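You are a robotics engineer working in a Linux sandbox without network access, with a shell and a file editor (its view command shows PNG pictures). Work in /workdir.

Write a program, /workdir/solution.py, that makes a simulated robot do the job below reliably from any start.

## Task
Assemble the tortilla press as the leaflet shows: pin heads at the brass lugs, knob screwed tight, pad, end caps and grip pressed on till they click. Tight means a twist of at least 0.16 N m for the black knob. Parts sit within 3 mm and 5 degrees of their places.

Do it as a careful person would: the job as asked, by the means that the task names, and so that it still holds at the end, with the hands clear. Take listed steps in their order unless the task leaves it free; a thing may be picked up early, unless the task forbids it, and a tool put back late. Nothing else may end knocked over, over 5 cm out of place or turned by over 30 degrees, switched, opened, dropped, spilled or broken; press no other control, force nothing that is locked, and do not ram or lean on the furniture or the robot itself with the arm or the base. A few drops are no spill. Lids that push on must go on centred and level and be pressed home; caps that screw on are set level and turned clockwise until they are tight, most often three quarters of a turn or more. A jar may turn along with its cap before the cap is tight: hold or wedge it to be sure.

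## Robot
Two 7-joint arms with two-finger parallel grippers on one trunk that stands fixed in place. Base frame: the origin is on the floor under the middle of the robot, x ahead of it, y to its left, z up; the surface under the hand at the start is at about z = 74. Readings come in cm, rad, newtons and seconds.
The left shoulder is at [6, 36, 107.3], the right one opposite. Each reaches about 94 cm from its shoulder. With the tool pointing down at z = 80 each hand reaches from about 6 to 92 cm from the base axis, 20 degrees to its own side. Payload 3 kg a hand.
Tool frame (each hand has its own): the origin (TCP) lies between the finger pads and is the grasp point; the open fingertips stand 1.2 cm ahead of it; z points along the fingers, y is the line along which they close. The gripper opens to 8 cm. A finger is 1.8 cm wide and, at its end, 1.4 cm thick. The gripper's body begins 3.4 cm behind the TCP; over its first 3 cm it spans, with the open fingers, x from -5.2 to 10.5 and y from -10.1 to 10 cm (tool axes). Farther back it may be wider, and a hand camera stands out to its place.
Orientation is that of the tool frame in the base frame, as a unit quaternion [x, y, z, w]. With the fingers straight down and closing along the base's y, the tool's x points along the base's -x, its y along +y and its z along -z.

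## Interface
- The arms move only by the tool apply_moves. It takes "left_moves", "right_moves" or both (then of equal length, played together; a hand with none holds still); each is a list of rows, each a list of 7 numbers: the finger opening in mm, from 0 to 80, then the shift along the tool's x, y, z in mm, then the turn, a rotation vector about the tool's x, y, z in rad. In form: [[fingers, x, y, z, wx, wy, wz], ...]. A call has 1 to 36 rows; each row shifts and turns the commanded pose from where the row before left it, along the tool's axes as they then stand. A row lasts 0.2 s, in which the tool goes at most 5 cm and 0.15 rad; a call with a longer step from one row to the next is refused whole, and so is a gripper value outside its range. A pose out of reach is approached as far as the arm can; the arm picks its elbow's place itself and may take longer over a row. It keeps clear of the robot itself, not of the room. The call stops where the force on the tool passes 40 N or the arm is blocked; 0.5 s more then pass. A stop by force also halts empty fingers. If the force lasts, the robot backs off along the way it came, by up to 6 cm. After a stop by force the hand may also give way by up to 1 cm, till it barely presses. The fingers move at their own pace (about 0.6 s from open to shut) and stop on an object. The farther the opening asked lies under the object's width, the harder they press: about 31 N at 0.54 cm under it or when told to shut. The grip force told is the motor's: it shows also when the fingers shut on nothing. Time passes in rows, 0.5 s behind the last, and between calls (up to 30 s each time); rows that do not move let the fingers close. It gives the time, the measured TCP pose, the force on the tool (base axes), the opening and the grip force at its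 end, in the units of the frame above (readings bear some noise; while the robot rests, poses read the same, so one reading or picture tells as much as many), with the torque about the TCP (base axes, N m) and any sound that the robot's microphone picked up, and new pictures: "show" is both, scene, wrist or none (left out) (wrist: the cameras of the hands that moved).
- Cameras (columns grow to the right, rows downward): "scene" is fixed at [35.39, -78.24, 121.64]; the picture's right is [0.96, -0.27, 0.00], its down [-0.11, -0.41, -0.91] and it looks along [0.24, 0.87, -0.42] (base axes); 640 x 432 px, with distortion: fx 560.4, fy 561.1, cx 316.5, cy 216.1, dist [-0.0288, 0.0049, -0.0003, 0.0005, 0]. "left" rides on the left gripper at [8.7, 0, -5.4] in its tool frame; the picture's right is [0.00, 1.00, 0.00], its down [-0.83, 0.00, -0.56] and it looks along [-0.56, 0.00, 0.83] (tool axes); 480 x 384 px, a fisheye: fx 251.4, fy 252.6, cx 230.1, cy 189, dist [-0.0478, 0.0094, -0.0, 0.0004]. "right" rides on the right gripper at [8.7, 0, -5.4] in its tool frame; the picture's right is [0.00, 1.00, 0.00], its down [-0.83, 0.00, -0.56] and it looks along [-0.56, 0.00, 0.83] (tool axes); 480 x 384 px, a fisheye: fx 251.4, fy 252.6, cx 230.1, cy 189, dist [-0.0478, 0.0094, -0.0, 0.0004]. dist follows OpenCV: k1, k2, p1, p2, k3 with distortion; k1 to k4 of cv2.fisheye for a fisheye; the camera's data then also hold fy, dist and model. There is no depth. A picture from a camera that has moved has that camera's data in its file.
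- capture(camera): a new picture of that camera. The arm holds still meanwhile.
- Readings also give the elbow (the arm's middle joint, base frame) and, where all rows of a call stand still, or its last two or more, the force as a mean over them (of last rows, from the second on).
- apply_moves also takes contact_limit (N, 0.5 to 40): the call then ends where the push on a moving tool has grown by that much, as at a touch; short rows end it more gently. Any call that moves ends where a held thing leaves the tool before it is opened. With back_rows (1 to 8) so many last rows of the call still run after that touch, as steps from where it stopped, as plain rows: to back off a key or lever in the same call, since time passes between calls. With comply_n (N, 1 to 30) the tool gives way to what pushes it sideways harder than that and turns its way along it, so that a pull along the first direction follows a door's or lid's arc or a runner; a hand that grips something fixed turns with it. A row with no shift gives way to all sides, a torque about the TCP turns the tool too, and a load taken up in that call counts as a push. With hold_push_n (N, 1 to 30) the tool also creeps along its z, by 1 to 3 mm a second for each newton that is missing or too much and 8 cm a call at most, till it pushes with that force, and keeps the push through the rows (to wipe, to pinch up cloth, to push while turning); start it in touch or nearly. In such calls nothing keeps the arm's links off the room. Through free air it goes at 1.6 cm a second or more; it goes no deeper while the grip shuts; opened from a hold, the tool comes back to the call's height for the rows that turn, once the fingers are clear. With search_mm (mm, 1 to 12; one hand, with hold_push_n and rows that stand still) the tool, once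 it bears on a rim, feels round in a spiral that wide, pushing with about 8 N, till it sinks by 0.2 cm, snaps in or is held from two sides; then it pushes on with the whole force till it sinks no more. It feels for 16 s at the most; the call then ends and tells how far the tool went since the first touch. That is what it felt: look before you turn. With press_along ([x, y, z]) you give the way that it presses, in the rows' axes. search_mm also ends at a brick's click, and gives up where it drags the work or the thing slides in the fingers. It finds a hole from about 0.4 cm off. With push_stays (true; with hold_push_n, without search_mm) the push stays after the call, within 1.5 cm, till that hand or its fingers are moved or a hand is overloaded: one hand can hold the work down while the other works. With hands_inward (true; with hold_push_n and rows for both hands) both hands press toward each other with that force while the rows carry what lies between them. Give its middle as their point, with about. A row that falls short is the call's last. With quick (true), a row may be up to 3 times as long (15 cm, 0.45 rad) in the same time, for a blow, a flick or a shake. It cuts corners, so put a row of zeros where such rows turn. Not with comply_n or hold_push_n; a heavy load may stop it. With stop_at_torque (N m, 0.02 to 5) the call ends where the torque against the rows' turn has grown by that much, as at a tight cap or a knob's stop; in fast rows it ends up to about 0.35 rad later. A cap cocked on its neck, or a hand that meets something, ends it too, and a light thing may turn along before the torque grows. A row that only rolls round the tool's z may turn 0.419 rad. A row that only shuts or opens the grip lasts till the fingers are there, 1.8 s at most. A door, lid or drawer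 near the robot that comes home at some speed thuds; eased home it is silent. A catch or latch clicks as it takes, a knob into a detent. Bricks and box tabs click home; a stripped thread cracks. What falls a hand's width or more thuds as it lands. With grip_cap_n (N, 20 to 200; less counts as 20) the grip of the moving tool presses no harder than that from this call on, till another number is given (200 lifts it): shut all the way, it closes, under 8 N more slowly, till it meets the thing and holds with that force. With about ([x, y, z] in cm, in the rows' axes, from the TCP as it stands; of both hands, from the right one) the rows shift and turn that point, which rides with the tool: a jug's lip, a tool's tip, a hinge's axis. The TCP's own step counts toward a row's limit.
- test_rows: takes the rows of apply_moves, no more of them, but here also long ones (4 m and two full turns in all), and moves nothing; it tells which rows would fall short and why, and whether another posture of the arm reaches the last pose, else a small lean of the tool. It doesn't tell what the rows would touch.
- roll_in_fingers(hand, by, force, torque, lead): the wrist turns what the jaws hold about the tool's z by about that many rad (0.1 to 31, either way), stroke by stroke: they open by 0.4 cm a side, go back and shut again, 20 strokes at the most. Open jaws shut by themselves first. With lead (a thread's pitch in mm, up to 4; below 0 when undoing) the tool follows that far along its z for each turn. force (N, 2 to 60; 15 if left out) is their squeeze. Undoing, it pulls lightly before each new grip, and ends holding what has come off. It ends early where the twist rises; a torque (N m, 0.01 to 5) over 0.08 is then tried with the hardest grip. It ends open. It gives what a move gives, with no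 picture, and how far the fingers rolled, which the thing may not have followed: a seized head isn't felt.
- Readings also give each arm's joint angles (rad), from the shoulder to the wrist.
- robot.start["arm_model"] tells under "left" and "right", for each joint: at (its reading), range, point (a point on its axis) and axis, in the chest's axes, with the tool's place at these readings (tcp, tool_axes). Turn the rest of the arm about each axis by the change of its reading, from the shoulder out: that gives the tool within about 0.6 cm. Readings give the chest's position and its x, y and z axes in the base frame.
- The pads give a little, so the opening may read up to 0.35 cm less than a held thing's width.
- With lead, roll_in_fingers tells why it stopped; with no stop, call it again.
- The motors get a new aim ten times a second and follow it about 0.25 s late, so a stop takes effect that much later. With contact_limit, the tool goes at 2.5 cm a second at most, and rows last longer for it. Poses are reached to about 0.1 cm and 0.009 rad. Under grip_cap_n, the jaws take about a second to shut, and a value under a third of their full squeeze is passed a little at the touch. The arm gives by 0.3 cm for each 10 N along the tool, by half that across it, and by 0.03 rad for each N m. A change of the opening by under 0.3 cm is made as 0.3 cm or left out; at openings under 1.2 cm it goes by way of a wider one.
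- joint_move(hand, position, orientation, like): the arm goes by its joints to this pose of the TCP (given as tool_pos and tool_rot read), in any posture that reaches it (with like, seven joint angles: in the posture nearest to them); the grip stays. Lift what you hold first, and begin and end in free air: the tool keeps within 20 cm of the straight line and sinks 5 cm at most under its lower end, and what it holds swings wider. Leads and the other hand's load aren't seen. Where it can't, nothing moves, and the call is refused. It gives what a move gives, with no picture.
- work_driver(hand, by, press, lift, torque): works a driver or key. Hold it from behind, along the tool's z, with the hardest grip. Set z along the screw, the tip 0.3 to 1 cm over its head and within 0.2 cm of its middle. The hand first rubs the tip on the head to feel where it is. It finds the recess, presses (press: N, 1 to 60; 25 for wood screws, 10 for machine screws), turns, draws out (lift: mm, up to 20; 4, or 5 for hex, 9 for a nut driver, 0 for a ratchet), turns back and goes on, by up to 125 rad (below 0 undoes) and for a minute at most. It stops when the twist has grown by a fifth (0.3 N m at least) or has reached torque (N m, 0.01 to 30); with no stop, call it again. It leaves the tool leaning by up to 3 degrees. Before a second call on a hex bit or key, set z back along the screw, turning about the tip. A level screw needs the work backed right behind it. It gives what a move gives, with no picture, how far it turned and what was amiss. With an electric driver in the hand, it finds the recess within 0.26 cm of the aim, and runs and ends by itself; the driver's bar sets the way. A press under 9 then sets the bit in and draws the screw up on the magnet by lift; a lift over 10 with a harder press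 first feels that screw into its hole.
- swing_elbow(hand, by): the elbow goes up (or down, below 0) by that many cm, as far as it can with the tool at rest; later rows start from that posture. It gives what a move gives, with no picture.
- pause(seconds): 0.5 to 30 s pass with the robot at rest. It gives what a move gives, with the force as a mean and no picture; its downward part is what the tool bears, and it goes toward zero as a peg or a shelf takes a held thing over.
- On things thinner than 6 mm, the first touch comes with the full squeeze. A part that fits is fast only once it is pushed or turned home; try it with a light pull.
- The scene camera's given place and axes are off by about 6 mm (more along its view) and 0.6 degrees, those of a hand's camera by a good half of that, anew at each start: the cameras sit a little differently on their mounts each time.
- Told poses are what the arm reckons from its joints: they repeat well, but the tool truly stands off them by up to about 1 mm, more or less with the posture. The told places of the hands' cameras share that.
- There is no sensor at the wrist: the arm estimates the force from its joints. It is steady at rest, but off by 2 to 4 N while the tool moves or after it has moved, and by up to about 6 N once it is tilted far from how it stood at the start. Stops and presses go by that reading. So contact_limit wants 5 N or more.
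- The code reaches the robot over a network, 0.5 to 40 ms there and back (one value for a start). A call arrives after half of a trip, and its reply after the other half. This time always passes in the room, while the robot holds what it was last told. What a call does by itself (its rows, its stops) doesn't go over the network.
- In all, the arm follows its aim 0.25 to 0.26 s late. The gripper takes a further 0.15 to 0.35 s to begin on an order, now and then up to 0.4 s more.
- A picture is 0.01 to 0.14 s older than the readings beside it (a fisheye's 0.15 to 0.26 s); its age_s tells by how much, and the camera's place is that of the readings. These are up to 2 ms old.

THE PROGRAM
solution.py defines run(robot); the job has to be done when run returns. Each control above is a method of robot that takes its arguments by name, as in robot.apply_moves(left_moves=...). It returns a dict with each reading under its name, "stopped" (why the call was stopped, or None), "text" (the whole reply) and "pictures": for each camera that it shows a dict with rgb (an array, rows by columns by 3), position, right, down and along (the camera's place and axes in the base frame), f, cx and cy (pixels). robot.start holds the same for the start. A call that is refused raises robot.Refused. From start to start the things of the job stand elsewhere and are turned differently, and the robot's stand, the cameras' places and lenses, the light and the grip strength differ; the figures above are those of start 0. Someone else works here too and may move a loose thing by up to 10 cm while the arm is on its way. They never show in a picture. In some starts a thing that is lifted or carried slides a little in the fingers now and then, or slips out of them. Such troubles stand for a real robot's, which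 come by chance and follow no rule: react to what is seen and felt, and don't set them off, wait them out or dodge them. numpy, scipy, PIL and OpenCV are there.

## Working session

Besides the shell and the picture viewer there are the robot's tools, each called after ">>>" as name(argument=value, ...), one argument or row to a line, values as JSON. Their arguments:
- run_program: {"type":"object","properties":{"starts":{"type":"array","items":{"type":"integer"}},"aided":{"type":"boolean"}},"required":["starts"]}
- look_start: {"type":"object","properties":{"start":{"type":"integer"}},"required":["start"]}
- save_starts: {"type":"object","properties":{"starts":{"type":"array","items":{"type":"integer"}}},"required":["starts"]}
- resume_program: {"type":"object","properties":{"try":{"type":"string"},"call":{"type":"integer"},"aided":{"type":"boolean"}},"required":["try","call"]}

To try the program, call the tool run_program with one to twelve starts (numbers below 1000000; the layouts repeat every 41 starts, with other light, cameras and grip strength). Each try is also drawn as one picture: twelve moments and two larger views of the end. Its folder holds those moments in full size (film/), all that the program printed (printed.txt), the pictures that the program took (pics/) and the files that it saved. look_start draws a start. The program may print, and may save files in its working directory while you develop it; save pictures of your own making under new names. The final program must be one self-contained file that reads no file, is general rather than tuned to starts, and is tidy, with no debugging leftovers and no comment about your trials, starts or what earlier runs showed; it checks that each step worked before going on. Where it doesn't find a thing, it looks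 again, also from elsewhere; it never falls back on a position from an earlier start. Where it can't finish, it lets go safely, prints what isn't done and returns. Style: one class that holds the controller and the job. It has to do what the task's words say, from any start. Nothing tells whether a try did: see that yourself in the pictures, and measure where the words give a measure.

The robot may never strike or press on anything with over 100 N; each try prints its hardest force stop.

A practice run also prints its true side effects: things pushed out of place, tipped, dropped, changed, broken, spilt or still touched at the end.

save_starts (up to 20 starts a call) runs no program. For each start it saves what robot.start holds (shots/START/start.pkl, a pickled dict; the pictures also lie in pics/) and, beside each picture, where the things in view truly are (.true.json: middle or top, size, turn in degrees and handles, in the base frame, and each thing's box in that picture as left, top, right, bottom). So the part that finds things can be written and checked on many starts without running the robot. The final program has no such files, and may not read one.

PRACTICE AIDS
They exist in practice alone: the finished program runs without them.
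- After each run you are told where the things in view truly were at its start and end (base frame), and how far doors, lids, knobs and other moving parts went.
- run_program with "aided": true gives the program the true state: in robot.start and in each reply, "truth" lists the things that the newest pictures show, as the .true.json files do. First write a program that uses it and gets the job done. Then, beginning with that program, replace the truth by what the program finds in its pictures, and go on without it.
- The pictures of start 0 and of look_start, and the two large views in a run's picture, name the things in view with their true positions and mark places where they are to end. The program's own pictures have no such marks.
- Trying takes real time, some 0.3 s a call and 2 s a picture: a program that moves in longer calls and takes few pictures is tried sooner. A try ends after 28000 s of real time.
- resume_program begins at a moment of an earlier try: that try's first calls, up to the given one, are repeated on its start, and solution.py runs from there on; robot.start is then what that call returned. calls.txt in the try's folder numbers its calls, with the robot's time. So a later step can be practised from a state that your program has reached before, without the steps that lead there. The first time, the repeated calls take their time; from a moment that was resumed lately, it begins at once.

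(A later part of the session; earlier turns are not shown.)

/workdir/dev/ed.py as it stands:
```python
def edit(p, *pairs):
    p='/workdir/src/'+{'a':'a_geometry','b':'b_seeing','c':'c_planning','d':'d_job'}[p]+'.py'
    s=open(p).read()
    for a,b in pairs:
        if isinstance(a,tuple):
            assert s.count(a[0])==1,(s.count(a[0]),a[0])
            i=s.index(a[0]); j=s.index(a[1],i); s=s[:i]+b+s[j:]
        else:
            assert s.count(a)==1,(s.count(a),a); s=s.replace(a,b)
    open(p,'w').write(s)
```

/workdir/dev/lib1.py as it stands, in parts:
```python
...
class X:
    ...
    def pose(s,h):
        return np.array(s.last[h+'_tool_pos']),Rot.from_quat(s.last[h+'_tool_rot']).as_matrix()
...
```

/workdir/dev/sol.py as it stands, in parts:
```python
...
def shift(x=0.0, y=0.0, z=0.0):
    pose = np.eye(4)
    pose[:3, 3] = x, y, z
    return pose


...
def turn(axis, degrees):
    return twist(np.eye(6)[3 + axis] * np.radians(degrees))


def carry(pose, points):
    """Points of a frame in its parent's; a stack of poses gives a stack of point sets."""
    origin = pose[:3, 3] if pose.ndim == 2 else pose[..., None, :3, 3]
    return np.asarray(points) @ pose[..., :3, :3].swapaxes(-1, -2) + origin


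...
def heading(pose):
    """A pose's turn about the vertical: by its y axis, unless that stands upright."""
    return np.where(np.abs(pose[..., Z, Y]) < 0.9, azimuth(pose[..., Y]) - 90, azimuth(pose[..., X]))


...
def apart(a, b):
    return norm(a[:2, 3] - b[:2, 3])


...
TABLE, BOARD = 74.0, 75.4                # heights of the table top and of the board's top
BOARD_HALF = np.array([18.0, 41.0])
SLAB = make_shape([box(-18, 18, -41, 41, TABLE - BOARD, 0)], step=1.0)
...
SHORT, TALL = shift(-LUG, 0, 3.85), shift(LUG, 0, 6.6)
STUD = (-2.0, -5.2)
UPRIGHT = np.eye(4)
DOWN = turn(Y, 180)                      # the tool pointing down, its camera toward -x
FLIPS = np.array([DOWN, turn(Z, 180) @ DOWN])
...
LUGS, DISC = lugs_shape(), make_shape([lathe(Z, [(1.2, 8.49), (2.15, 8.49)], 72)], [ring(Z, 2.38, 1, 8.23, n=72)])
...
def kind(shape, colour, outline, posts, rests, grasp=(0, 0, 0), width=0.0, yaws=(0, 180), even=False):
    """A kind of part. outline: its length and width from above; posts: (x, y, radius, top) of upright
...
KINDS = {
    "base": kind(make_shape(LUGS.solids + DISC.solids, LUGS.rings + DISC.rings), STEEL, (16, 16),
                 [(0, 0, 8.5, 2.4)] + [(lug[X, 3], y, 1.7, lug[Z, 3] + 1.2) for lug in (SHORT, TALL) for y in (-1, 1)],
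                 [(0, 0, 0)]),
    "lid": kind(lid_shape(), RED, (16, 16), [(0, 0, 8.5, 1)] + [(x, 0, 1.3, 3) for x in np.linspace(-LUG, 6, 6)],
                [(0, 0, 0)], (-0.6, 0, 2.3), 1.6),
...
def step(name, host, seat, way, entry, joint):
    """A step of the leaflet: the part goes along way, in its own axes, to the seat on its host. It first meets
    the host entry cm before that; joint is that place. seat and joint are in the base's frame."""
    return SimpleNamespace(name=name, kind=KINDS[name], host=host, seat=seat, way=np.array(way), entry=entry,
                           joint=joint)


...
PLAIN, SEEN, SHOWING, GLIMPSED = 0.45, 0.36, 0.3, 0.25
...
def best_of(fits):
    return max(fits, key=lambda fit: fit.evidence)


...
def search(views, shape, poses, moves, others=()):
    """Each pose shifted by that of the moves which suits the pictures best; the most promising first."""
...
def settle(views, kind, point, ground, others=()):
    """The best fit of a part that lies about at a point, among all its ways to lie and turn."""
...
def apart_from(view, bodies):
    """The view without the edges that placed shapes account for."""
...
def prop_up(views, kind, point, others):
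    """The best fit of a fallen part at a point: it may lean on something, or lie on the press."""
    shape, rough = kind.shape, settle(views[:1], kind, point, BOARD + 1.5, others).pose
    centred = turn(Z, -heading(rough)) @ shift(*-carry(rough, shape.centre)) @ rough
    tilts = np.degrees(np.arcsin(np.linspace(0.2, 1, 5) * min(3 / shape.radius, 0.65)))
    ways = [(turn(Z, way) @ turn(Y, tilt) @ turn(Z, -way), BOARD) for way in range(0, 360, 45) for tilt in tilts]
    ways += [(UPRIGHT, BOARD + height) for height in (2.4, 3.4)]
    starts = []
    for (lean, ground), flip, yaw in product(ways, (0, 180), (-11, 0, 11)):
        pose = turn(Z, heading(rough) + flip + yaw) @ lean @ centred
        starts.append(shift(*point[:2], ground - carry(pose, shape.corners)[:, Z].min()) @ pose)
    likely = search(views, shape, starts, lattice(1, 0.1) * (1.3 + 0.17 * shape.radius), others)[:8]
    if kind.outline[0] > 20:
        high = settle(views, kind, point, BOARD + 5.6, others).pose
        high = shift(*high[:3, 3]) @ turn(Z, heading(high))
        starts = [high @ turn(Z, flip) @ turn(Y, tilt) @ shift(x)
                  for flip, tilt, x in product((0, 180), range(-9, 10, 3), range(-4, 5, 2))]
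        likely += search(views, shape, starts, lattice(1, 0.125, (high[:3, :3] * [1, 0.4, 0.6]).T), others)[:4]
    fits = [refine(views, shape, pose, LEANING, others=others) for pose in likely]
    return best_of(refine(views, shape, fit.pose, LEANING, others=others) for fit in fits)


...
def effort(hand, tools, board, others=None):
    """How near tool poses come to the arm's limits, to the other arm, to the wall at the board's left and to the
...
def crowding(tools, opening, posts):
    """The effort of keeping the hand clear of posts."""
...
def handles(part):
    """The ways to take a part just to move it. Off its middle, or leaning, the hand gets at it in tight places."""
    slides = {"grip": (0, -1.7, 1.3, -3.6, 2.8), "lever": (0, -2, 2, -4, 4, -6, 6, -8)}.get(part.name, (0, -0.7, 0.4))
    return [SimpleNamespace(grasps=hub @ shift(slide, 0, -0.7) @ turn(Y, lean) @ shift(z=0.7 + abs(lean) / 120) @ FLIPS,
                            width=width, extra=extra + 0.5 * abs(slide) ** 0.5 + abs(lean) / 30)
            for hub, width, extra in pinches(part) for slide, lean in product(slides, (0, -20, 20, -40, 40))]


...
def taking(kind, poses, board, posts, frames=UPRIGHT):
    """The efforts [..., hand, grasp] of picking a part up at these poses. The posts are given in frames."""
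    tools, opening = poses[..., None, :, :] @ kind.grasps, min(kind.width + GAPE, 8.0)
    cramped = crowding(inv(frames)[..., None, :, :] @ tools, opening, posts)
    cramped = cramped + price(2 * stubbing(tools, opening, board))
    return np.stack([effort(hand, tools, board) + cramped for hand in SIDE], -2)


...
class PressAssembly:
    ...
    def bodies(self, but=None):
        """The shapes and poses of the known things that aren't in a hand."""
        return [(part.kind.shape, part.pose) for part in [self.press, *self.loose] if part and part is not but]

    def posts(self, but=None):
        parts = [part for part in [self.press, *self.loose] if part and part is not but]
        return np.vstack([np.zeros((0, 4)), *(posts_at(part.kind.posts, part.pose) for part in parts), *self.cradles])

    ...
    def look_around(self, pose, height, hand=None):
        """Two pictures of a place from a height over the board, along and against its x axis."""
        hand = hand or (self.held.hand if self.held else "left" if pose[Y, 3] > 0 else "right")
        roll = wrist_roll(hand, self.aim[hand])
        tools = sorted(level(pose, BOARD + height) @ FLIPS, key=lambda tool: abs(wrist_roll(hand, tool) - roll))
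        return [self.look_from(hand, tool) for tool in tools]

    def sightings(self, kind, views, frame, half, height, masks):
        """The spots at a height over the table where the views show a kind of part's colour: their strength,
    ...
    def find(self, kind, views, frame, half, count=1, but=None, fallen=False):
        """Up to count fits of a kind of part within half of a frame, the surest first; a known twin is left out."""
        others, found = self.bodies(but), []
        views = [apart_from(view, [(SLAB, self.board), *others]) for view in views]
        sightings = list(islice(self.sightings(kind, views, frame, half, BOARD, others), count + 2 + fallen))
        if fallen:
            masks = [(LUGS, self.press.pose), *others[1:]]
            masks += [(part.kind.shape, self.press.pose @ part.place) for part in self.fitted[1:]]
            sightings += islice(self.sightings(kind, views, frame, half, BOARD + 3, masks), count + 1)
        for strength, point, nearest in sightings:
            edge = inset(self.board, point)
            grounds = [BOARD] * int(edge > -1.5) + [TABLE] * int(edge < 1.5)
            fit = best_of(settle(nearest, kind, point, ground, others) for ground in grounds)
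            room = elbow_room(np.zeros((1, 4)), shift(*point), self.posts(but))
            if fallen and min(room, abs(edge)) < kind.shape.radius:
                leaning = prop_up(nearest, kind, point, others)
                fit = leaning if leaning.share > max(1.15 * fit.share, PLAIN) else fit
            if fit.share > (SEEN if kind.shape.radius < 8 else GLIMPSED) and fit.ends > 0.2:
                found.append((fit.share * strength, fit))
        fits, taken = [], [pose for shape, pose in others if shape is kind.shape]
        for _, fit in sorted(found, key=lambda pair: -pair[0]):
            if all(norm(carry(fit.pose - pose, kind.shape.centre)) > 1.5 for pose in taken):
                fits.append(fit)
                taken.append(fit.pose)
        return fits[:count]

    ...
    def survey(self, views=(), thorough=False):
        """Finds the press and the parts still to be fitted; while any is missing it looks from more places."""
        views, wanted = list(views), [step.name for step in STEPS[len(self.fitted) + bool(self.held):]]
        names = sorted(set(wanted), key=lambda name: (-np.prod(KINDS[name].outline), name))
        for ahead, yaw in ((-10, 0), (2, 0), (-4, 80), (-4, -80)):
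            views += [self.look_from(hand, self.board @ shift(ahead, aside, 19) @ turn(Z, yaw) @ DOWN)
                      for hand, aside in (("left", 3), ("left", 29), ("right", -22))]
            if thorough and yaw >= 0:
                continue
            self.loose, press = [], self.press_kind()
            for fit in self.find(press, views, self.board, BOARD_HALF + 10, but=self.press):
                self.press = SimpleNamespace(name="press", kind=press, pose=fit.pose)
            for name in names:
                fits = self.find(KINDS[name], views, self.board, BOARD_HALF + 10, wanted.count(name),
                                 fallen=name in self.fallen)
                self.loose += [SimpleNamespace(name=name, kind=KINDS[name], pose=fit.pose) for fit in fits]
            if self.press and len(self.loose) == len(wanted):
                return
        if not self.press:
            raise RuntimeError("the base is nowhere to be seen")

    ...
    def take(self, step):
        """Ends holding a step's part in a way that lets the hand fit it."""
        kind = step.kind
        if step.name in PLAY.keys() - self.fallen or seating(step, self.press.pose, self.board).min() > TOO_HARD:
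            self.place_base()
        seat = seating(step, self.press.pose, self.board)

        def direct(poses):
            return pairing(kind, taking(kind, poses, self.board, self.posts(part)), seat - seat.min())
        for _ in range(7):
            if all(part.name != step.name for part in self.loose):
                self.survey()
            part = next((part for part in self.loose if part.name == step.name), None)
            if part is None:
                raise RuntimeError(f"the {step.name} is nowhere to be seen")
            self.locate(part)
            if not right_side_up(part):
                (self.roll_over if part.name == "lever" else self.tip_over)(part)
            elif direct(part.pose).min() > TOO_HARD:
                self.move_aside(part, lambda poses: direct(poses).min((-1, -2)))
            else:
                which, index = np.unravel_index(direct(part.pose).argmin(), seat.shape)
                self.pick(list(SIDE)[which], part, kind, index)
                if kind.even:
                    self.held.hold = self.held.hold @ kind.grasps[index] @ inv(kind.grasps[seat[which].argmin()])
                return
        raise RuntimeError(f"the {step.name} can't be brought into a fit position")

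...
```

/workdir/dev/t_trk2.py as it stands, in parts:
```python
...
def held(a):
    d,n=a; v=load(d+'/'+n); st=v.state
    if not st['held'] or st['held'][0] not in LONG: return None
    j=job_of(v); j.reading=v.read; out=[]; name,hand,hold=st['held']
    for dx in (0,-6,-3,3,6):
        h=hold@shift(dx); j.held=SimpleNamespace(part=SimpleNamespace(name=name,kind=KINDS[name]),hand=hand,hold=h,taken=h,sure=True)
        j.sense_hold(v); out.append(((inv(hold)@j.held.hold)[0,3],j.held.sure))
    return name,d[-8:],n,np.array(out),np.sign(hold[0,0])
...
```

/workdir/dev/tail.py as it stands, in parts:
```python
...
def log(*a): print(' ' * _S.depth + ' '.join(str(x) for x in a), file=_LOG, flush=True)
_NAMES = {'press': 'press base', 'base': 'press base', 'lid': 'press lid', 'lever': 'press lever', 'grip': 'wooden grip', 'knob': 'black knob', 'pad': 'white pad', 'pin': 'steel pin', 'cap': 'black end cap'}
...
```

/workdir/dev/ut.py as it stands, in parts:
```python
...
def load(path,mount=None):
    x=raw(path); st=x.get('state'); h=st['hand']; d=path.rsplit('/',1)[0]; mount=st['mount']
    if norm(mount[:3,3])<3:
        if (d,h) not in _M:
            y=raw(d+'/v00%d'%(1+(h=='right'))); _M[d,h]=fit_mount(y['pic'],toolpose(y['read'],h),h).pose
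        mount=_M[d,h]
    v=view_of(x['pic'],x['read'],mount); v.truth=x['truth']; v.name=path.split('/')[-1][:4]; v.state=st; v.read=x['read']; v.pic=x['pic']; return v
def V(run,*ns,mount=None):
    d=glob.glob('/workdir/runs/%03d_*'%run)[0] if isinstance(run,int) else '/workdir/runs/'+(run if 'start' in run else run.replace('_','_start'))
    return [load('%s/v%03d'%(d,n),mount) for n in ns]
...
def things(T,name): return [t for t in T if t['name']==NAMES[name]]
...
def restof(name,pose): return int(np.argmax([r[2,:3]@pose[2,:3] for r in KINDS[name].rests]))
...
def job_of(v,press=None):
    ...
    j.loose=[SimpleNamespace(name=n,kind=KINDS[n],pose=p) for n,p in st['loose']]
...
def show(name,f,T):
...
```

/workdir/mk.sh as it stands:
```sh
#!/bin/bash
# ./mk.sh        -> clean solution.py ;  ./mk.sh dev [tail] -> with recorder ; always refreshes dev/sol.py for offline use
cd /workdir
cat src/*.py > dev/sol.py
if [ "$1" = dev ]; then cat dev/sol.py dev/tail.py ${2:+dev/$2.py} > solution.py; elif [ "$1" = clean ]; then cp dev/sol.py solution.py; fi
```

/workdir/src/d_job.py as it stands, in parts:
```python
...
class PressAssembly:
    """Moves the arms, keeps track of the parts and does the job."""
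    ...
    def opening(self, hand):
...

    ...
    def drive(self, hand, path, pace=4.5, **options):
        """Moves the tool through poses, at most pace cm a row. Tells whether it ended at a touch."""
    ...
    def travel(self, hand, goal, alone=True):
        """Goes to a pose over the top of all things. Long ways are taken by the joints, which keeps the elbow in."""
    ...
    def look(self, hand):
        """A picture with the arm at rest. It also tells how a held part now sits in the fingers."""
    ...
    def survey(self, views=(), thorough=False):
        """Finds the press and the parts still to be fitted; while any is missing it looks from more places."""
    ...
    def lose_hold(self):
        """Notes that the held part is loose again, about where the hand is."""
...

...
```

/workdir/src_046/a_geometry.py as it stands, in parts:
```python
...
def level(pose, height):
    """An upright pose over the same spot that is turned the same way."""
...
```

```bash
cd /workdir && cat dev/x_drop.py dev/x_drop1.py; echo ------; cat dev/tail.py | head -120; nproc; ls runs | sed 's/_.*//' | uniq -c | tr '\n' ' '
```

```text
# deliberate drops on the way to the joint (practice of the recovery only)
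_line_up = PressAssembly.line_up; _D = SimpleNamespace(done=set(), rng=None)
DROP = globals().get('DROP', range(9))
def _dropping(self, step):
    k = len(self.fitted)
    if k in DROP and k not in _D.done:
        _D.done.add(k)
        if _D.rng is None: _D.rng = np.random.default_rng(int(self.board[0, 3] * 1000))
        hand = self.held.hand; a = self.aim[hand]; b = self.seat_tool(step, 0)
        for f in np.arange(0, 1.01, .02):
            P = a @ twist(untwist(inv(a) @ b) * f)
            if apart(P, self.press.pose) < (_D.__dict__.setdefault(str(k), _D.rng.uniform(9, 17) if k == 0 else _D.rng.uniform(7, 15))): break
        low = carry(self.held.hold, self.held.part.kind.shape.corners)[:, Z].max()
        P = shift(z=BOARD + 11 + low - P[Z, 3]) @ P; way = unit((b - a)[:3, 3] * [1, 1, 0])
        self.travel(hand, shift(*-way * 3) @ P)
        self.fingers[hand] = self.opening(hand) + 1.5
        log('TESTDROP', step.name, 'from', (inv(self.press.pose) @ P)[:2, 3])
        try: self.drive(hand, [shift(*way * 2) @ P], 1.3)
        except RuntimeError: pass
        self.fallen.add(step.name); self.lose_hold(); self.drive(hand, [self.aim[hand]] * 5); self.look(hand)
        for t in _S.truth or []:
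            if t['name'] == _NAMES[step.name]: log('LANDED', step.name, carry(inv(self.press.pose), t['centre']), 'tilt', t['tilt'])
        raise RuntimeError('test drop')
    return _line_up(self, step)
PressAssembly.line_up = _dropping
TRIES = 8

DROP = range(1, 9)

# deliberate drops on the way to the joint (practice of the recovery only)
_line_up = PressAssembly.line_up; _D = SimpleNamespace(done=set(), rng=None)
DROP = globals().get('DROP', range(9))
def _dropping(self, step):
    k = len(self.fitted)
    if k in DROP and k not in _D.done:
        _D.done.add(k)
        if _D.rng is None: _D.rng = np.random.default_rng(int(self.board[0, 3] * 1000))
        hand = self.held.hand; a = self.aim[hand]; b = self.seat_tool(step, 0)
        for f in np.arange(0, 1.01, .02):
            P = a @ twist(untwist(inv(a) @ b) * f)
            if apart(P, self.press.pose) < (_D.__dict__.setdefault(str(k), _D.rng.uniform(9, 17) if k == 0 else _D.rng.uniform(7, 15))): break
        low = carry(self.held.hold, self.held.part.kind.shape.corners)[:, Z].max()
        P = shift(z=BOARD + 11 + low - P[Z, 3]) @ P; way = unit((b - a)[:3, 3] * [1, 1, 0])
        self.travel(hand, shift(*-way * 3) @ P)
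        self.fingers[hand] = self.opening(hand) + 1.5
        log('TESTDROP', step.name, 'from', (inv(self.press.pose) @ P)[:2, 3])
        try: self.drive(hand, [shift(*way * 2) @ P], 1.3)
        except RuntimeError: pass
        self.fallen.add(step.name); self.lose_hold(); self.drive(hand, [self.aim[hand]] * 5); self.look(hand)
        for t in _S.truth or []:
            if t['name'] == _NAMES[step.name]: log('LANDED', step.name, carry(inv(self.press.pose), t['centre']), 'tilt', t['tilt'])
        raise RuntimeError('test drop')
    return _line_up(self, step)
PressAssembly.line_up = _dropping
TRIES = 8
------


# ================= DEV RECORDER (never part of the final file) =================
import pickle, re, time, traceback, functools
np.set_printoptions(precision=2, suppress=True, linewidth=200)
_LOG = open('log.txt', 'w'); _S = SimpleNamespace(n=0, depth=0, truth=None, job=None, calls=0, views=0, t0=time.time())
def log(*a): print(' ' * _S.depth + ' '.join(str(x) for x in a), file=_LOG, flush=True)
_NAMES = {'press': 'press base', 'base': 'press base', 'lid': 'press lid', 'lever': 'press lever', 'grip': 'wooden grip', 'knob': 'black knob', 'pad': 'white pad', 'pin': 'steel pin', 'cap': 'black end cap'}
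def _err(name, pose):
    ts = [t for t in (_S.truth or []) if t['name'] == _NAMES.get(name)]
    if not ts: return 'no truth'
    c = carry(pose, KINDS['base' if name == 'press' else name].shape.centre - ((0, 0, .6) if name in ('press', 'base') else 0))
    t = min(ts, key=lambda t: norm(c - t['centre']))
    return 'err %s dyaw %.1f tilt %s' % (c - t['centre'], (np.degrees(np.arctan2(pose[1, 0], pose[0, 0])) - t['yaw'] + 90) % 360 - 180, t['tilt'])
class _Robot:
    def __init__(s, r): s.r = r; s.start = r.start; s.Refused = r.Refused; _S.truth = r.start.get('truth')
    def __getattr__(s, name):
        def call(**kw):
            try: rep = getattr(s.r, name)(**kw)
            except s.Refused as e: log('REFUSED', name, kw.get('position'), kw.get('like'), str(e)[:300]); _S.calls += 1; raise
            _S.calls += 1
            if rep.get('pictures'): _S.truth = rep.get('truth')
            hand = kw.get('hand') or ('left' if 'left_moves' in kw else 'right')
            notes = [l[:150] for l in rep['text'].split('\n') if l.strip() and not re.match(r'(left_|right_|clock|chest|left joints|right joints|stops so|hardest|picture|truth)', l)]
            opts = {k: v for k, v in kw.items() if not k.endswith('moves') and k not in ('show', 'hand', 'position', 'orientation', 'like')}
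            if name == 'joint_move': opts = 't %.0f elbow %s q3 %.2f' % (rep['clock'], np.round(rep[hand + '_elbow']), rep[hand + '_joint angles'][2])
            if notes or opts:
                log('.%d' % _S.calls, hand[0], name[:5], opts, 'at', np.array(rep[hand + '_tool_pos']), 'F', rep[hand + '_contact_force'], 'op', rep[hand + '_opening'], *notes)
            return rep
        return call
def _wrap(name):
    f = getattr(PressAssembly, name)
    @functools.wraps(f)
    def g(self, *a, **k):
        what = [getattr(x, 'name', x) for x in a if isinstance(x, str) or hasattr(x, 'name')] if name != 'do_step' else [a[0], STEPS[a[0]].name]
        log('>', name, *what, '@%d' % _S.calls); _S.depth += 1
        try: return f(self, *a, **k)
        except RuntimeError as e:
            if not getattr(e, 'told', 0): log('!! SETBACK', e); e.told = 1
            raise
        finally: _S.depth -= 1
    setattr(PressAssembly, name, g)
for _n in 'calibrate thread_pin slip_on survey locate place_base do_step pick put_down move_aside tip_over roll_over line_up lower push_on slide_in press_grip inspect click_cap screw_knob recover set_right withdraw'.split():
    if hasattr(PressAssembly, _n): _wrap(_n)
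def _after(name):
    def deco(h):
        f = getattr(PressAssembly, name)
        def g(self, *a, **k):
            r = f(self, *a, **k); h(self, r, *a, **k); return r
        setattr(PressAssembly, name, g)
    return deco
@_after('view')
def _(self, v, hand):
    _S.views += 1; v.name = 'v%03d' % _S.views; p = dict(self.reading['pictures'][hand]); p['rgb'] = cv2.imencode('.png', p['rgb'])[1]
    state = dict(board=self.board, press=self.press and self.press.pose, fitted=[(q.name, q.place) for q in self.fitted], loose=[(q.name, q.pose) for q in self.loose],
                 held=self.held and (self.held.part.name, self.held.hand, self.held.hold), mount=self.mount[hand].pose, hand=hand)
    pickle.dump(dict(pic=p, truth=_S.truth, read={k: x for k, x in self.reading.items() if k not in ('pictures', 'truth')}, state=state), open(v.name + '.pkl', 'wb'))
_refit = refit
def refit(*a, **k):
    _S.fit = _refit(*a, **k)
    if a[1] is LUGS: _S.lugs = _S.fit
    return _S.fit
def _share(views, shape, pose, others=()): return '%s share %.2f' % ([v.name for v in views], judge(views, shape, pose, others).share)
@_after('track')
def _(self, r, part, views): log('track', part.name, _share(views, part.kind.shape, part.pose, self.bodies(part)), _err(part.name, part.pose))
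@_after('measure')
def _(self, r, part, views, *a): log('measure', part.name, [v.name for v in views], 'share %.2f' % _S.fit.share, 'misfit', self.misfit(part) * np.repeat([1, 57.3], 3), _err(part.name, self.press.pose @ part.place))
@_after('sense_hold')
def _(self, r, v): log('hold', v.name, 'share %.2f' % _S.fit.share, min((untwist(self.held.hold @ g) * np.repeat([1, 57.3], 3) for g in self.held.part.kind.grasps), key=norm), _err(self.held.part.name, self.tool(v.hand) @ self.held.hold))
@_after('find')
def _(self, r, kind, views, *a, **k):
    name = next((n for n in KINDS if KINDS[n] is kind), 'press')
    log('find', name, views[-1].name, *['| share %.2f at %s h %.0f up %.2f %s' % (f.share, f.pose[:3, 3], heading(f.pose), f.pose[2, 2], _err(name, f.pose)) for f in r])
@_after('track_press')
def _(self, r, views, *a): log("press", [v.name for v in views], 'share %.2f' % _S.lugs.share, 'at', self.press.pose[:2, 3], '%.1f' % heading(self.press.pose), _err('press', self.press.pose))
@_after('home_in')
def _(self, r, hand, goal):
    u = untwist(inv(goal) @ self.tool(hand)) * np.repeat([1, 57.3], 3)
    if norm(u[:3]) > .07 or norm(u[3:]) > .5: log('home_in', hand[0], u)
@_after('short_by')
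def _(self, r, step): log('short_by %.2f' % r)
@_after('set_fingers')
def _(self, r, hand, op): log('fingers', hand[0], '%.1f' % op, r)
TRIES = 9
_true_up = true_up
def true_up(*a):
    r = _true_up(*a); log('true_up', untwist(r) * np.repeat([1, 57.3], 3)); return r
def dev_run(job): job.run()
def run(robot):
    job = PressAssembly(_Robot(robot))
    try: dev_run(job)
    except Exception: log(traceback.format_exc()); print(traceback.format_exc()[-700:])
    log('calls', _S.calls, 'views', _S.views, 'clock', job.reading['clock'], 'real %.0f' % (time.time() - _S.t0))
    print('setbacks:', [l.strip()[11:] for l in open('log.txt') if '!! SETBACK' in l])
2
      1 002       1 005       1 006       1 007       1 008       1 009       1 010       1 011       1 012       1 013       1 014       1 015       1 016       1 017       2 018       1 019       1 020       1 021       1 022       1 023       1 024       2 025       8 026       1 027       1 028       1 029       1 030       1 031      12 032      12 033       2 034      12 035       6 036      12 037      12 038       1 039      12 040       6 041       3 042      12 043      12 044       8 045      12 046 
```

```bash
cd /workdir && cat > dev/scan_onpress.py <<'E'
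from ut import *
import re
out=[]
for d in sorted(glob.glob('/workdir/runs/0[34]*')):
    if not os.path.exists(d+'/log.txt'): continue
    L=open(d+'/log.txt').read()
    if not re.search('slipped|TESTDROP|isn.t on its seat',L): continue
    last={}
    for f in sorted(glob.glob(d+'/v*.pkl')):
        x=pickle.load(open(f,'rb')); st=x.get('state'); T=x['truth']
        if not T or not st or st['press'] is None: continue
        for name in ('cap','pad','knob','pin','grip'):
            if st['held'] and st['held'][0]==name: continue
            for t in things(T,name):
                c=np.array(t['centre']); rel=carry(inv(st['press']),c)
                if norm(rel[:2])>13 or rel[2]<2.3: continue
                if any(n==name and norm(carry(p,KINDS[n].shape.centre)-rel)<1.6 for n,p in st['fitted']): continue
                key=(name,tuple(np.round(c/1.5)))
                last.setdefault(key,[]).append((int(f[-7:-4]),rel,t['tilt'],len(st['fitted'])))
    for k,v in last.items():
        print(d.split('/')[-1],k[0],'rel',v[0][1],'tilt',v[0][2],'fitted',v[0][3],'views',v[0][0],'..',v[-1][0],len(v))
E
time ./py dev/scan_onpress.py
```

```text
036_start12 pin rel [-4.65 -9.71  2.3 ] tilt 64 fitted 6 views 164 .. 174 11
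043_start849 knob rel [-1.63 -6.08  5.2 ] tilt 0 fitted 4 views 61 .. 65 5
046_start36 cap rel [-4.08 -3.85  4.1 ] tilt 0 fitted 2 views 54 .. 116 60
046_start36 cap rel [-5.87 -2.32  4.1 ] tilt 0 fitted 5 views 117 .. 284 168
real	0m12.454s
user	0m1.443s
sys	0m0.804s
```

```bash
cd /workdir && cat > dev/t_lidcap.py <<'E'
from ut import *
kind_=KINDS['cap']
for ns in ((54,55),(56,57),(58,),(82,83),(137,),(143,),(149,150),(163,164)):
    vs=V('046_start36',*ns); j=job_of(vs[-1]); j.fallen={'cap'}
    j.loose=[p for p in j.loose if p.name!='cap']
    tr=max((t['centre'] for t in things(vs[0].truth,'cap')),key=lambda c:c[2])
    others=j.bodies()
    views=[apart_from(v,[(SLAB,j.board),*others]) for v in vs]
    masks=[(LUGS,j.press.pose),*others[1:]]+[(p.kind.shape,j.press.pose@p.place) for p in j.fitted[1:]]
    print(ns,'truth',tr)
    for s,p,near in islice(j.sightings(kind_,views,j.press.pose,(9,9),BOARD+3,masks),3):
        r=[settle(near,kind_,p,BOARD+g,others) for g in (3.2,3.3,3.4)]
        print('  sight %.2f'%s,p,[v.name for v in near],*['| %.2f ends %.2f %s r%d'%(c.share,c.ends,c.pose[:2,3],restof('cap',c.pose)) for c in r])
E
./py dev/t_lidcap.py
```

```text
(54, 55) truth [55.4, 1.0, 79.5]
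  sight 0.86 [55.52  1.06 79.2 ] ['v054', 'v055'] | 0.66 ends 0.64 [55.46  1.01] r1 | 0.61 ends 0.56 [55.44  1.03] r1 | 0.55 ends 0.51 [55.42  1.07] r1
  sight 0.62 [53.45  9.21 79.2 ] ['v054', 'v055'] | 0.24 ends 0.01 [52.28  7.78] r0 | 0.48 ends 0.00 [51.89  8.02] r0 | 0.36 ends 0.38 [52.79  7.91] r1
(56, 57) truth [55.4, 1.0, 79.5]
  sight 0.95 [55.38  1.41 79.2 ] ['v056', 'v057'] | 0.64 ends 0.59 [55.4   1.08] r1 | 0.53 ends 0.39 [55.39  1.08] r1 | 0.41 ends 0.16 [55.39  1.09] r1
(58,) truth [55.4, 1.0, 79.5]
  sight 0.68 [55.29  1.18 79.2 ] ['v058'] | 0.50 ends 0.48 [55.46  1.  ] r1 | 0.51 ends 0.48 [55.42  1.03] r1 | 0.51 ends 0.48 [55.37  1.06] r1
  sight 0.51 [53.57  9.46 79.2 ] ['v058'] | 0.12 ends 0.15 [53.24  8.2 ] r0 | 0.12 ends 0.15 [53.22  8.19] r0 | 0.13 ends 0.16 [53.18  8.2 ] r0
  sight 0.41 [50.99  3.22 79.2 ] ['v058'] | 0.28 ends 0.29 [49.93  4.41] r1 | 0.27 ends 0.29 [49.91  4.43] r1 | 0.27 ends 0.29 [49.9   4.44] r1
(82, 83) truth [55.4, 1.0, 79.5]
  sight 0.88 [55.52  0.99 79.2 ] ['v082', 'v083'] | 0.65 ends 0.64 [55.44  1.01] r1 | 0.62 ends 0.60 [55.43  1.03] r1 | 0.57 ends 0.54 [55.42  1.06] r1
  sight 0.65 [53.44  9.13 79.2 ] ['v082', 'v083'] | 0.24 ends 0.08 [52.3   7.85] r0 | 0.31 ends 0.31 [52.71  7.82] r1 | 0.38 ends 0.00 [51.86  7.98] r0
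(137,) truth [54.2, 3.3, 79.5]
  sight 0.71 [53.53  9.47 79.2 ] ['v137'] | 0.20 ends 0.20 [52.21  9.84] r1 | 0.22 ends 0.22 [52.18  9.82] r1 | 0.24 ends 0.26 [52.14  9.75] r0
  sight 0.63 [54.28  3.47 79.2 ] ['v137'] | 0.46 ends 0.46 [54.27  3.22] r1 | 0.46 ends 0.46 [54.23  3.24] r1 | 0.46 ends 0.46 [54.2   3.26] r1
  sight 0.45 [55.62  0.2  79.2 ] ['v137'] | 0.15 ends 0.03 [55.95 -0.24] r1 | 0.18 ends 0.03 [55.91 -0.2 ] r1 | 0.19 ends 0.03 [55.87 -0.16] r1
(143,) truth [54.2, 3.3, 79.5]
  sight 0.81 [54.06  3.57 79.2 ] ['v143'] | 0.44 ends 0.41 [54.26  3.2 ] r1 | 0.44 ends 0.42 [54.28  3.17] r1 | 0.45 ends 0.43 [54.3   3.15] r1
(149, 150) truth [54.2, 3.3, 79.5]
  sight 0.84 [54.5   3.36 79.2 ] ['v149', 'v150'] | 0.56 ends 0.58 [54.27  3.2 ] r1 | 0.56 ends 0.58 [54.28  3.2 ] r1 | 0.54 ends 0.55 [54.26  3.22] r1
  sight 0.80 [53.44  9.23 79.2 ] ['v149', 'v150'] | 0.31 ends 0.34 [52.16  9.84] r0 | 0.35 ends 0.35 [52.65  7.87] r1 | 0.30 ends 0.33 [52.26  9.73] r0
  sight 0.44 [55.61  0.19 79.2 ] ['v149', 'v150'] | 0.21 ends 0.11 [56.75 -0.56] r0 | 0.24 ends 0.10 [56.75 -0.53] r0 | 0.11 ends 0.00 [56.1  -0.16] r1
(163, 164) truth [54.2, 3.3, 79.5]
  sight 0.86 [54.28  3.47 79.2 ] ['v163', 'v164'] | 0.57 ends 0.58 [54.24  3.22] r1 | 0.57 ends 0.58 [54.24  3.23] r1 | 0.51 ends 0.47 [54.12  3.28] r1
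  sight 0.78 [53.54  9.47 79.2 ] ['v163', 'v164'] | 0.33 ends 0.33 [52.16  9.85] r0 | 0.36 ends 0.35 [52.18  9.81] r0 | 0.31 ends 0.24 [52.18  9.79] r0
  sight 0.45 [55.62  0.2  79.2 ] ['v163', 'v164'] | 0.22 ends 0.08 [56.41 -0.35] r0 | 0.14 ends 0.10 [56.65 -0.61] r0 | 0.13 ends 0.11 [56.68 -0.53] r0
```

```bash
cd /workdir && ./py - <<'E'
from ed import edit
edit('a',("STUD = (-2.0, -5.2)\n","STUD = (-2.0, -5.2)\nDECKS = BOARD + 2.4, BOARD + 3.2         # where a fallen part may lie on the bare base, and on the lid\n"))
edit('b',('''    """The best fit of a fallen part at a point: it may lean on something, or lie on the press."""''','''    """The best fit of a fallen part at a point where it leans on something; the lever may also lie on the pad."""'''),
('''    ways = [(turn(Z, way) @ turn(Y, tilt) @ turn(Z, -way), BOARD) for way in range(0, 360, 45) for tilt in tilts]
    ways += [(UPRIGHT, BOARD + height) for height in (2.4, 3.4)]
    starts = []
    for (lean, ground), flip, yaw in product(ways, (0, 180), (-11, 0, 11)):
        pose = turn(Z, heading(rough) + flip + yaw) @ lean @ centred
        starts.append(shift(*point[:2], ground - carry(pose, shape.corners)[:, Z].min()) @ pose)
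''','''    starts = []
    for way, tilt, flip, yaw in product(range(0, 360, 45), tilts, (0, 180), (-11, 0, 11)):
        pose = turn(Z, heading(rough) + flip + yaw + way) @ turn(Y, tilt) @ turn(Z, -way) @ centred
        starts.append(shift(*point[:2], BOARD - carry(pose, shape.corners)[:, Z].min()) @ pose)
'''))
edit('d',('''            sightings += islice(self.sightings(kind, views, frame, half, BOARD + 3, masks), count + 1)
''','''            for area in ((frame, half), (self.press.pose, (9, 9))):
                sightings += islice(self.sightings(kind, views, *area, BOARD + 3, masks), count + 1)
'''),
('''                leaning = prop_up(nearest, kind, point, others)
                fit = leaning if leaning.share > max(1.15 * fit.share, PLAIN) else fit
''','''                raised = prop_up(nearest, kind, point, others)
                if apart(shift(*point), self.press.pose) < 9:
                    raised = best_of([raised, settle(nearest, kind, point, DECKS[bool(self.fitted)], others)])
                fit = raised if raised.share > max(1.15 * fit.share, PLAIN) else fit
'''),
('''        for ahead, yaw in ((-10, 0), (2, 0), (-4, 80), (-4, -80)):
''','''        if self.fallen & set(wanted):
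            views += self.look_around(self.press.pose, 15)
        for ahead, yaw in ((-10, 0), (2, 0), (-4, 80), (-4, -80)):
'''),
('''            part = next((part for part in self.loose if part.name == step.name), None)
            if part is None:
                raise RuntimeError(f"the {step.name} is nowhere to be seen")
''','''            twins = [part for part in self.loose if part.name == step.name]
            if not twins:
                raise RuntimeError(f"the {step.name} is nowhere to be seen")
            part = min(twins, key=lambda twin: apart(twin.pose, self.press.pose) > 9)
'''),
('''        """Ends holding a step's part in a way that lets the hand fit it."""''','''        """Ends holding a step's part in a way that lets the hand fit it; of twins, one on the press comes first."""'''))
E
./mk.sh lib; cat > dev/t_lidcap.py <<'E'
from ut import *
for run,name,cases in (('046_start36','cap',(((56,57),'p'),((54,55,58,59,60),'b'),((149,150),'p'),((149,150,151,152,153),'b'),((149,150,151,152,153,154,155,156,157,158,159),'b'))),('043_start849','knob',(((61,62),'p'),((63,64),'p')))):
  for ns,fr in cases:
    vs=V(run,*ns); j=job_of(vs[-1]); j.loose=[p for p in j.loose if p.name!=name]
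    t=time.time()
    r=j.find(KINDS[name],vs,*((j.board,BOARD_HALF+10) if fr=='b' else (j.press.pose,(14,14))),count=1+(name=='cap' and len(j.fitted)<3),fallen=True)
    print(run,ns,'%.0fs'%(time.time()-t),*[show(name,f,vs[0].truth)+str(f.pose[:3,3]) for f in r])
    if r and name=='cap':
        for f in r:
            part=SimpleNamespace(name=name,kind=KINDS[name],pose=f.pose); posts=j.posts()
            print('    handles',np.sort([w.extra+taking(w,part.pose,j.board,posts).min() for w in handles(part)])[:6])
E
./py dev/t_lidcap.py; grep -n "knob" runs/043_start849/log.txt | head -30 | cut -c1-200
```

```text
046_start36 (56, 57) 9s share 0.64 ev 62 rest 1 err [-0.    0.08 -0.02] dyaw -112.9 tilt 0[55.4   1.08 79.5 ]
    handles [1.48 1.59 1.65 1.69 1.7  1.8 ]
046_start36 (54, 55, 58, 59, 60) 12s share 0.57 ev 25 rest 0 err [-0.12 -0.06  0.  ] dyaw -97.1 tilt 90[ 75.08 -17.07  76.2 ] share 0.66 ev 57 rest 1 err [ 0.06  0.01 -0.02] dyaw 178.6 tilt 0[55.46  1.01 79.5 ]
    handles [0.01 0.33 0.4  0.43 0.69 0.72]
    handles [0.91 1.33 1.41 1.48 1.48 1.52]
046_start36 (149, 150) 8s share 0.56 ev 33 rest 1 err [ 0.07 -0.1  -0.01] dyaw -175.6 tilt 0[54.27  3.2  79.5 ]
    handles [14.13 14.15 14.37 14.44 14.46 14.52]
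046_start36 (149, 150, 151, 152, 153) 12s share 0.40 ev 22 rest 0 err [  6.08 -19.19  -3.3 ] dyaw -54.0 tilt 0[ 60.3  -15.89  76.2 ]
    handles [0.   0.32 0.41 0.42 0.67 0.67]
046_start36 (149, 150, 151, 152, 153, 154, 155, 156, 157, 158, 159) 12s
043_start849 (61, 62) 10s share 0.56 ev 27 rest 1 err [-2.48  0.28 -3.63] dyaw 94.7 tilt 0[50.43 -0.47 76.97]
043_start849 (63, 64) 13s
11: find knob v005 | share 0.69 at [42.86 41.29 75.4 ] h 40 up 1.00 err [ 0.06 -0.11 -0.02] dyaw -153.8 tilt 0
225:> do_step 4 knob @281
226: > locate knob @281
230:  find knob v055 | share 0.65 at [42.83 41.33 75.4 ] h -202 up 1.00 err [ 0.03 -0.07 -0.01] dyaw -35.6 tilt 0
231: > pick left knob @292
233:  track knob ['v056'] share 0.62 err [ 0.06 -0.07 -0.01] dyaw -36.3 tilt 0
236: > line_up knob @300
245: > push_on knob @308
250: > inspect knob @311
256:  measure knob ['v059', 'v060'] share 0.09 misfit [ 0.  0.  0. -0.  0. -0.] err [0.78 0.3  0.04] dyaw 91.7 tilt 0
257: !! SETBACK the knob isn't on its seat
265:> do_step 4 knob @330
266: > locate knob @330
270:  find knob v064 | share 0.68 at [52.05  0.27 79.23] h 81 up 1.00 err [ 0.07 -0.02  0.01] dyaw -45.4 tilt 0
271: > pick left knob @341
273:  track knob ['v065'] share 0.68 err [ 0.05 -0.07  0.01] dyaw -44.7 tilt 0
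276: > line_up knob @349
285: > push_on knob @357
290: > inspect knob @360
296:  measure knob ['v068', 'v069'] share 0.62 misfit [-0.    0.   -0.03 -0.1  -0.12  0.01] err [0.13 0.1  0.  ] dyaw 137.2 tilt 0
297: > screw_knob knob @371
302:  measure knob ['v070'] share 0.59 misfit [ 0.01  0.01  0.04 -0.06  0.05  0.01] err [0.02 0.04 0.08] dyaw 137.2 tilt 0
311: > inspect knob @395
317:  measure knob ['v071', 'v072'] share 0.52 misfit [ 0.02  0.01 -0.37 -0.1   0.06  0.01] err [0.13 0.02 0.26] dyaw 126.4 tilt 0
```

```bash
cd /workdir && cp src_046/b_seeing.py src/b_seeing.py && ./py - <<'E'
from ed import edit
edit('b',('''    ways += [(UPRIGHT, BOARD + height) for height in (2.4, 3.4)]
''','''    ways += [(UPRIGHT, BOARD + height) for height in (2.4, 3.4)]
'''))
E
./mk.sh lib; cat >> dev/t_lidcap.py <<'E'
vs=V('046_start36',149,150,151,152,153); j=job_of(vs[-1]); j.loose=[p for p in j.loose if p.name!='cap']; kind_=KINDS['cap']
others=j.bodies(); views=[apart_from(v,[(SLAB,j.board),*others]) for v in vs]
masks=[(LUGS,j.press.pose),*others[1:]]+[(p.kind.shape,j.press.pose@p.place) for p in j.fitted[1:]]
for s,p,near in islice(j.sightings(kind_,views,j.press.pose,(9,9),BOARD+3,masks),5):
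    c=settle(near,kind_,p,BOARD+3.2,others); print('  sight %.2f'%s,p,[v.name for v in near],c.share,c.ends,c.pose[:3,3])
E
./py dev/t_lidcap.py
```

```text
046_start36 (56, 57) 10s share 0.64 ev 62 rest 1 err [-0.    0.08 -0.02] dyaw -112.9 tilt 0[55.4   1.08 79.5 ]
    handles [1.48 1.59 1.65 1.69 1.7  1.8 ]
046_start36 (54, 55, 58, 59, 60) 15s share 0.57 ev 25 rest 0 err [-0.12 -0.06  0.  ] dyaw -97.1 tilt 90[ 75.08 -17.07  76.2 ] share 0.66 ev 57 rest 1 err [ 0.06  0.01 -0.02] dyaw 178.6 tilt 0[55.46  1.01 79.5 ]
    handles [0.01 0.33 0.4  0.43 0.69 0.72]
    handles [0.91 1.33 1.41 1.48 1.48 1.52]
046_start36 (149, 150) 10s share 0.56 ev 33 rest 1 err [ 0.07 -0.1  -0.01] dyaw -175.6 tilt 0[54.27  3.2  79.5 ]
    handles [14.13 14.15 14.37 14.44 14.46 14.52]
046_start36 (149, 150, 151, 152, 153) 14s share 0.40 ev 22 rest 0 err [  6.08 -19.19  -3.3 ] dyaw -54.0 tilt 0[ 60.3  -15.89  76.2 ]
    handles [0.   0.32 0.41 0.42 0.67 0.67]
046_start36 (149, 150, 151, 152, 153, 154, 155, 156, 157, 158, 159) 14s
043_start849 (61, 62) 11s share 0.66 ev 103 rest 0 err [0.09 0.06 0.06] dyaw -65.1 tilt 0[52.07  0.35 79.27]
043_start849 (63, 64) 13s share 0.68 ev 164 rest 0 err [ 0.07 -0.03  0.01] dyaw -46.9 tilt 0[52.05  0.26 79.23]
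  sight 0.58 [53.74  9.4  79.2 ] ['v149', 'v151'] 0.3859380290185942 0.40243075269691764 [52.2  9.8 79.4]
  sight 0.44 [55.6   0.23 79.2 ] ['v149', 'v150'] 0.1920211985293365 0.09878598128964229 [56.7  -0.54 79.4 ]
```

```bash
cd /workdir && ./py - <<'E'
from ed import edit
edit('d',('''        if self.fallen & set(wanted):
            views += self.look_around(self.press.pose, 15)
''',''),
('''        """Finds the press and the parts still to be fitted; while any is missing it looks from more places."""''',
'''        """Finds the press and the parts still to be fitted. While any is missing it looks from more places, and at
        last closely at the press, on which a fallen part may lie."""'''),
('''            raise RuntimeError("the base is nowhere to be seen")
''','''            raise RuntimeError("the base is nowhere to be seen")
        for name in sorted(self.fallen):
            if sum(part.name == name for part in self.loose) < wanted.count(name):
                views = self.look_around(self.press.pose, 15)
                fits = self.find(KINDS[name], views, self.press.pose, (8, 8), fallen=True)
                self.loose += [SimpleNamespace(name=name, kind=KINDS[name], pose=fit.pose) for fit in fits]
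'''),
("(self.press.pose, (9, 9))","(self.press.pose, (8, 8))"),
("if apart(shift(*point), self.press.pose) < 9:","if apart(shift(*point), self.press.pose) < 8.5:"))
E
diff src_046/d_job.py src/d_job.py; diff src_046/b_seeing.py src/b_seeing.py;  diff src_046/a_geometry.py src/a_geometry.py
cat > dev/x_lid.py <<'E'

# deliberate releases just over the lid (practice of the recovery only)
_line_up = PressAssembly.line_up; _D = SimpleNamespace(done=set(), rng=None)
DROP = (1, 2, 3, 4, 6, 7, 8)
def _dropping(self, step):
    k = len(self.fitted)
    if _D.rng is None:
        _D.rng = np.random.default_rng(int(self.board[0, 3] * 1000))
        _D.which = {2, *_D.rng.choice([1, 3, 4], 1), *_D.rng.choice([6, 7, 7], 1)}
    if k in _D.which and k not in _D.done:
        _D.done.add(k)
        hand = self.held.hand; kind_ = self.held.part.kind
        lying = shift(z=-carry(kind_.rests[0], kind_.shape.corners)[:, Z].min()) @ kind_.rests[0]
        for _ in range(400):
            r, a = _D.rng.uniform(3, 6), _D.rng.uniform(0, 6.28)
            P = level(self.press.pose @ shift(r * np.cos(a), r * np.sin(a)), BOARD + 3.2 + 1.2) @ turn(Z, _D.rng.uniform(0, 360)) @ shift(*-kind_.shape.centre[:2]) @ lying
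            tool = P @ inv(self.held.hold)
            if effort(hand, tool, self.board) + crowding(tool, kind_.width + 1.5, self.posts()) < 0.9 and abs(r * np.sin(a)) > 2.2: break
        else:
            log('NO TEST PLACE'); return _line_up(self, step)
        self.travel(hand, shift(z=5) @ tool); self.drive(hand, [tool], 0.5, contact_limit=8)
        self.fingers[hand] = self.opening(hand) + 1.5
        log('TESTDROP', step.name, 'from', (inv(self.press.pose) @ P)[:2, 3])
        try: self.drive(hand, [tool] * 3 + [shift(z=5) @ tool], 1.3)
        except RuntimeError: pass
        self.fallen.add(step.name); self.lose_hold(); self.drive(hand, [self.aim[hand]] * 5); self.look(hand)
        for t in _S.truth or []:
            if t['name'] == _NAMES[step.name]: log('LANDED', step.name, carry(inv(self.press.pose), t['centre']), 'tilt', t['tilt'])
        if _D.rng.random() < 0.4:
            log('TEST forgets the place'); self.loose.pop(0); self.survey()
        raise RuntimeError('test drop')
    return _line_up(self, step)
PressAssembly.line_up = _dropping
TRIES = 6
E
./mk.sh dev x_lid
```

```text
182c182,183
<             sightings += islice(self.sightings(kind, views, frame, half, BOARD + 3, masks), count + 1)
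---
>             for area in ((frame, half), (self.press.pose, (8, 8))):
>                 sightings += islice(self.sightings(kind, views, *area, BOARD + 3, masks), count + 1)
189,190c190,193
<                 leaning = prop_up(nearest, kind, point, others)
<                 fit = leaning if leaning.share > max(1.15 * fit.share, PLAIN) else fit
---
>                 raised = prop_up(nearest, kind, point, others)
>                 if apart(shift(*point), self.press.pose) < 8.5:
>                     raised = best_of([raised, settle(nearest, kind, point, DECKS[bool(self.fitted)], others)])
>                 fit = raised if raised.share > max(1.15 * fit.share, PLAIN) else fit
215c218,219
<         """Finds the press and the parts still to be fitted; while any is missing it looks from more places."""
---
>         """Finds the press and the parts still to be fitted. While any is missing it looks from more places, and at
>         last closely at the press, on which a fallen part may lie."""
233a238,242
>         for name in sorted(self.fallen):
>             if sum(part.name == name for part in self.loose) < wanted.count(name):
>                 views = self.look_around(self.press.pose, 15)
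>                 fits = self.find(KINDS[name], views, self.press.pose, (8, 8), fallen=True)
>                 self.loose += [SimpleNamespace(name=name, kind=KINDS[name], pose=fit.pose) for fit in fits]
452c461
<         """Ends holding a step's part in a way that lets the hand fit it."""
---
>         """Ends holding a step's part in a way that lets the hand fit it; of twins, one on the press comes first."""
463,464c472,473
<             part = next((part for part in self.loose if part.name == step.name), None)
<             if part is None:
---
>             twins = [part for part in self.loose if part.name == step.name]
>             if not twins:
465a475
>             part = min(twins, key=lambda twin: apart(twin.pose, self.press.pose) > 9)
168a169
> DECKS = BOARD + 2.4, BOARD + 3.2         # where a fallen part may lie on the bare base, and on the lid
```

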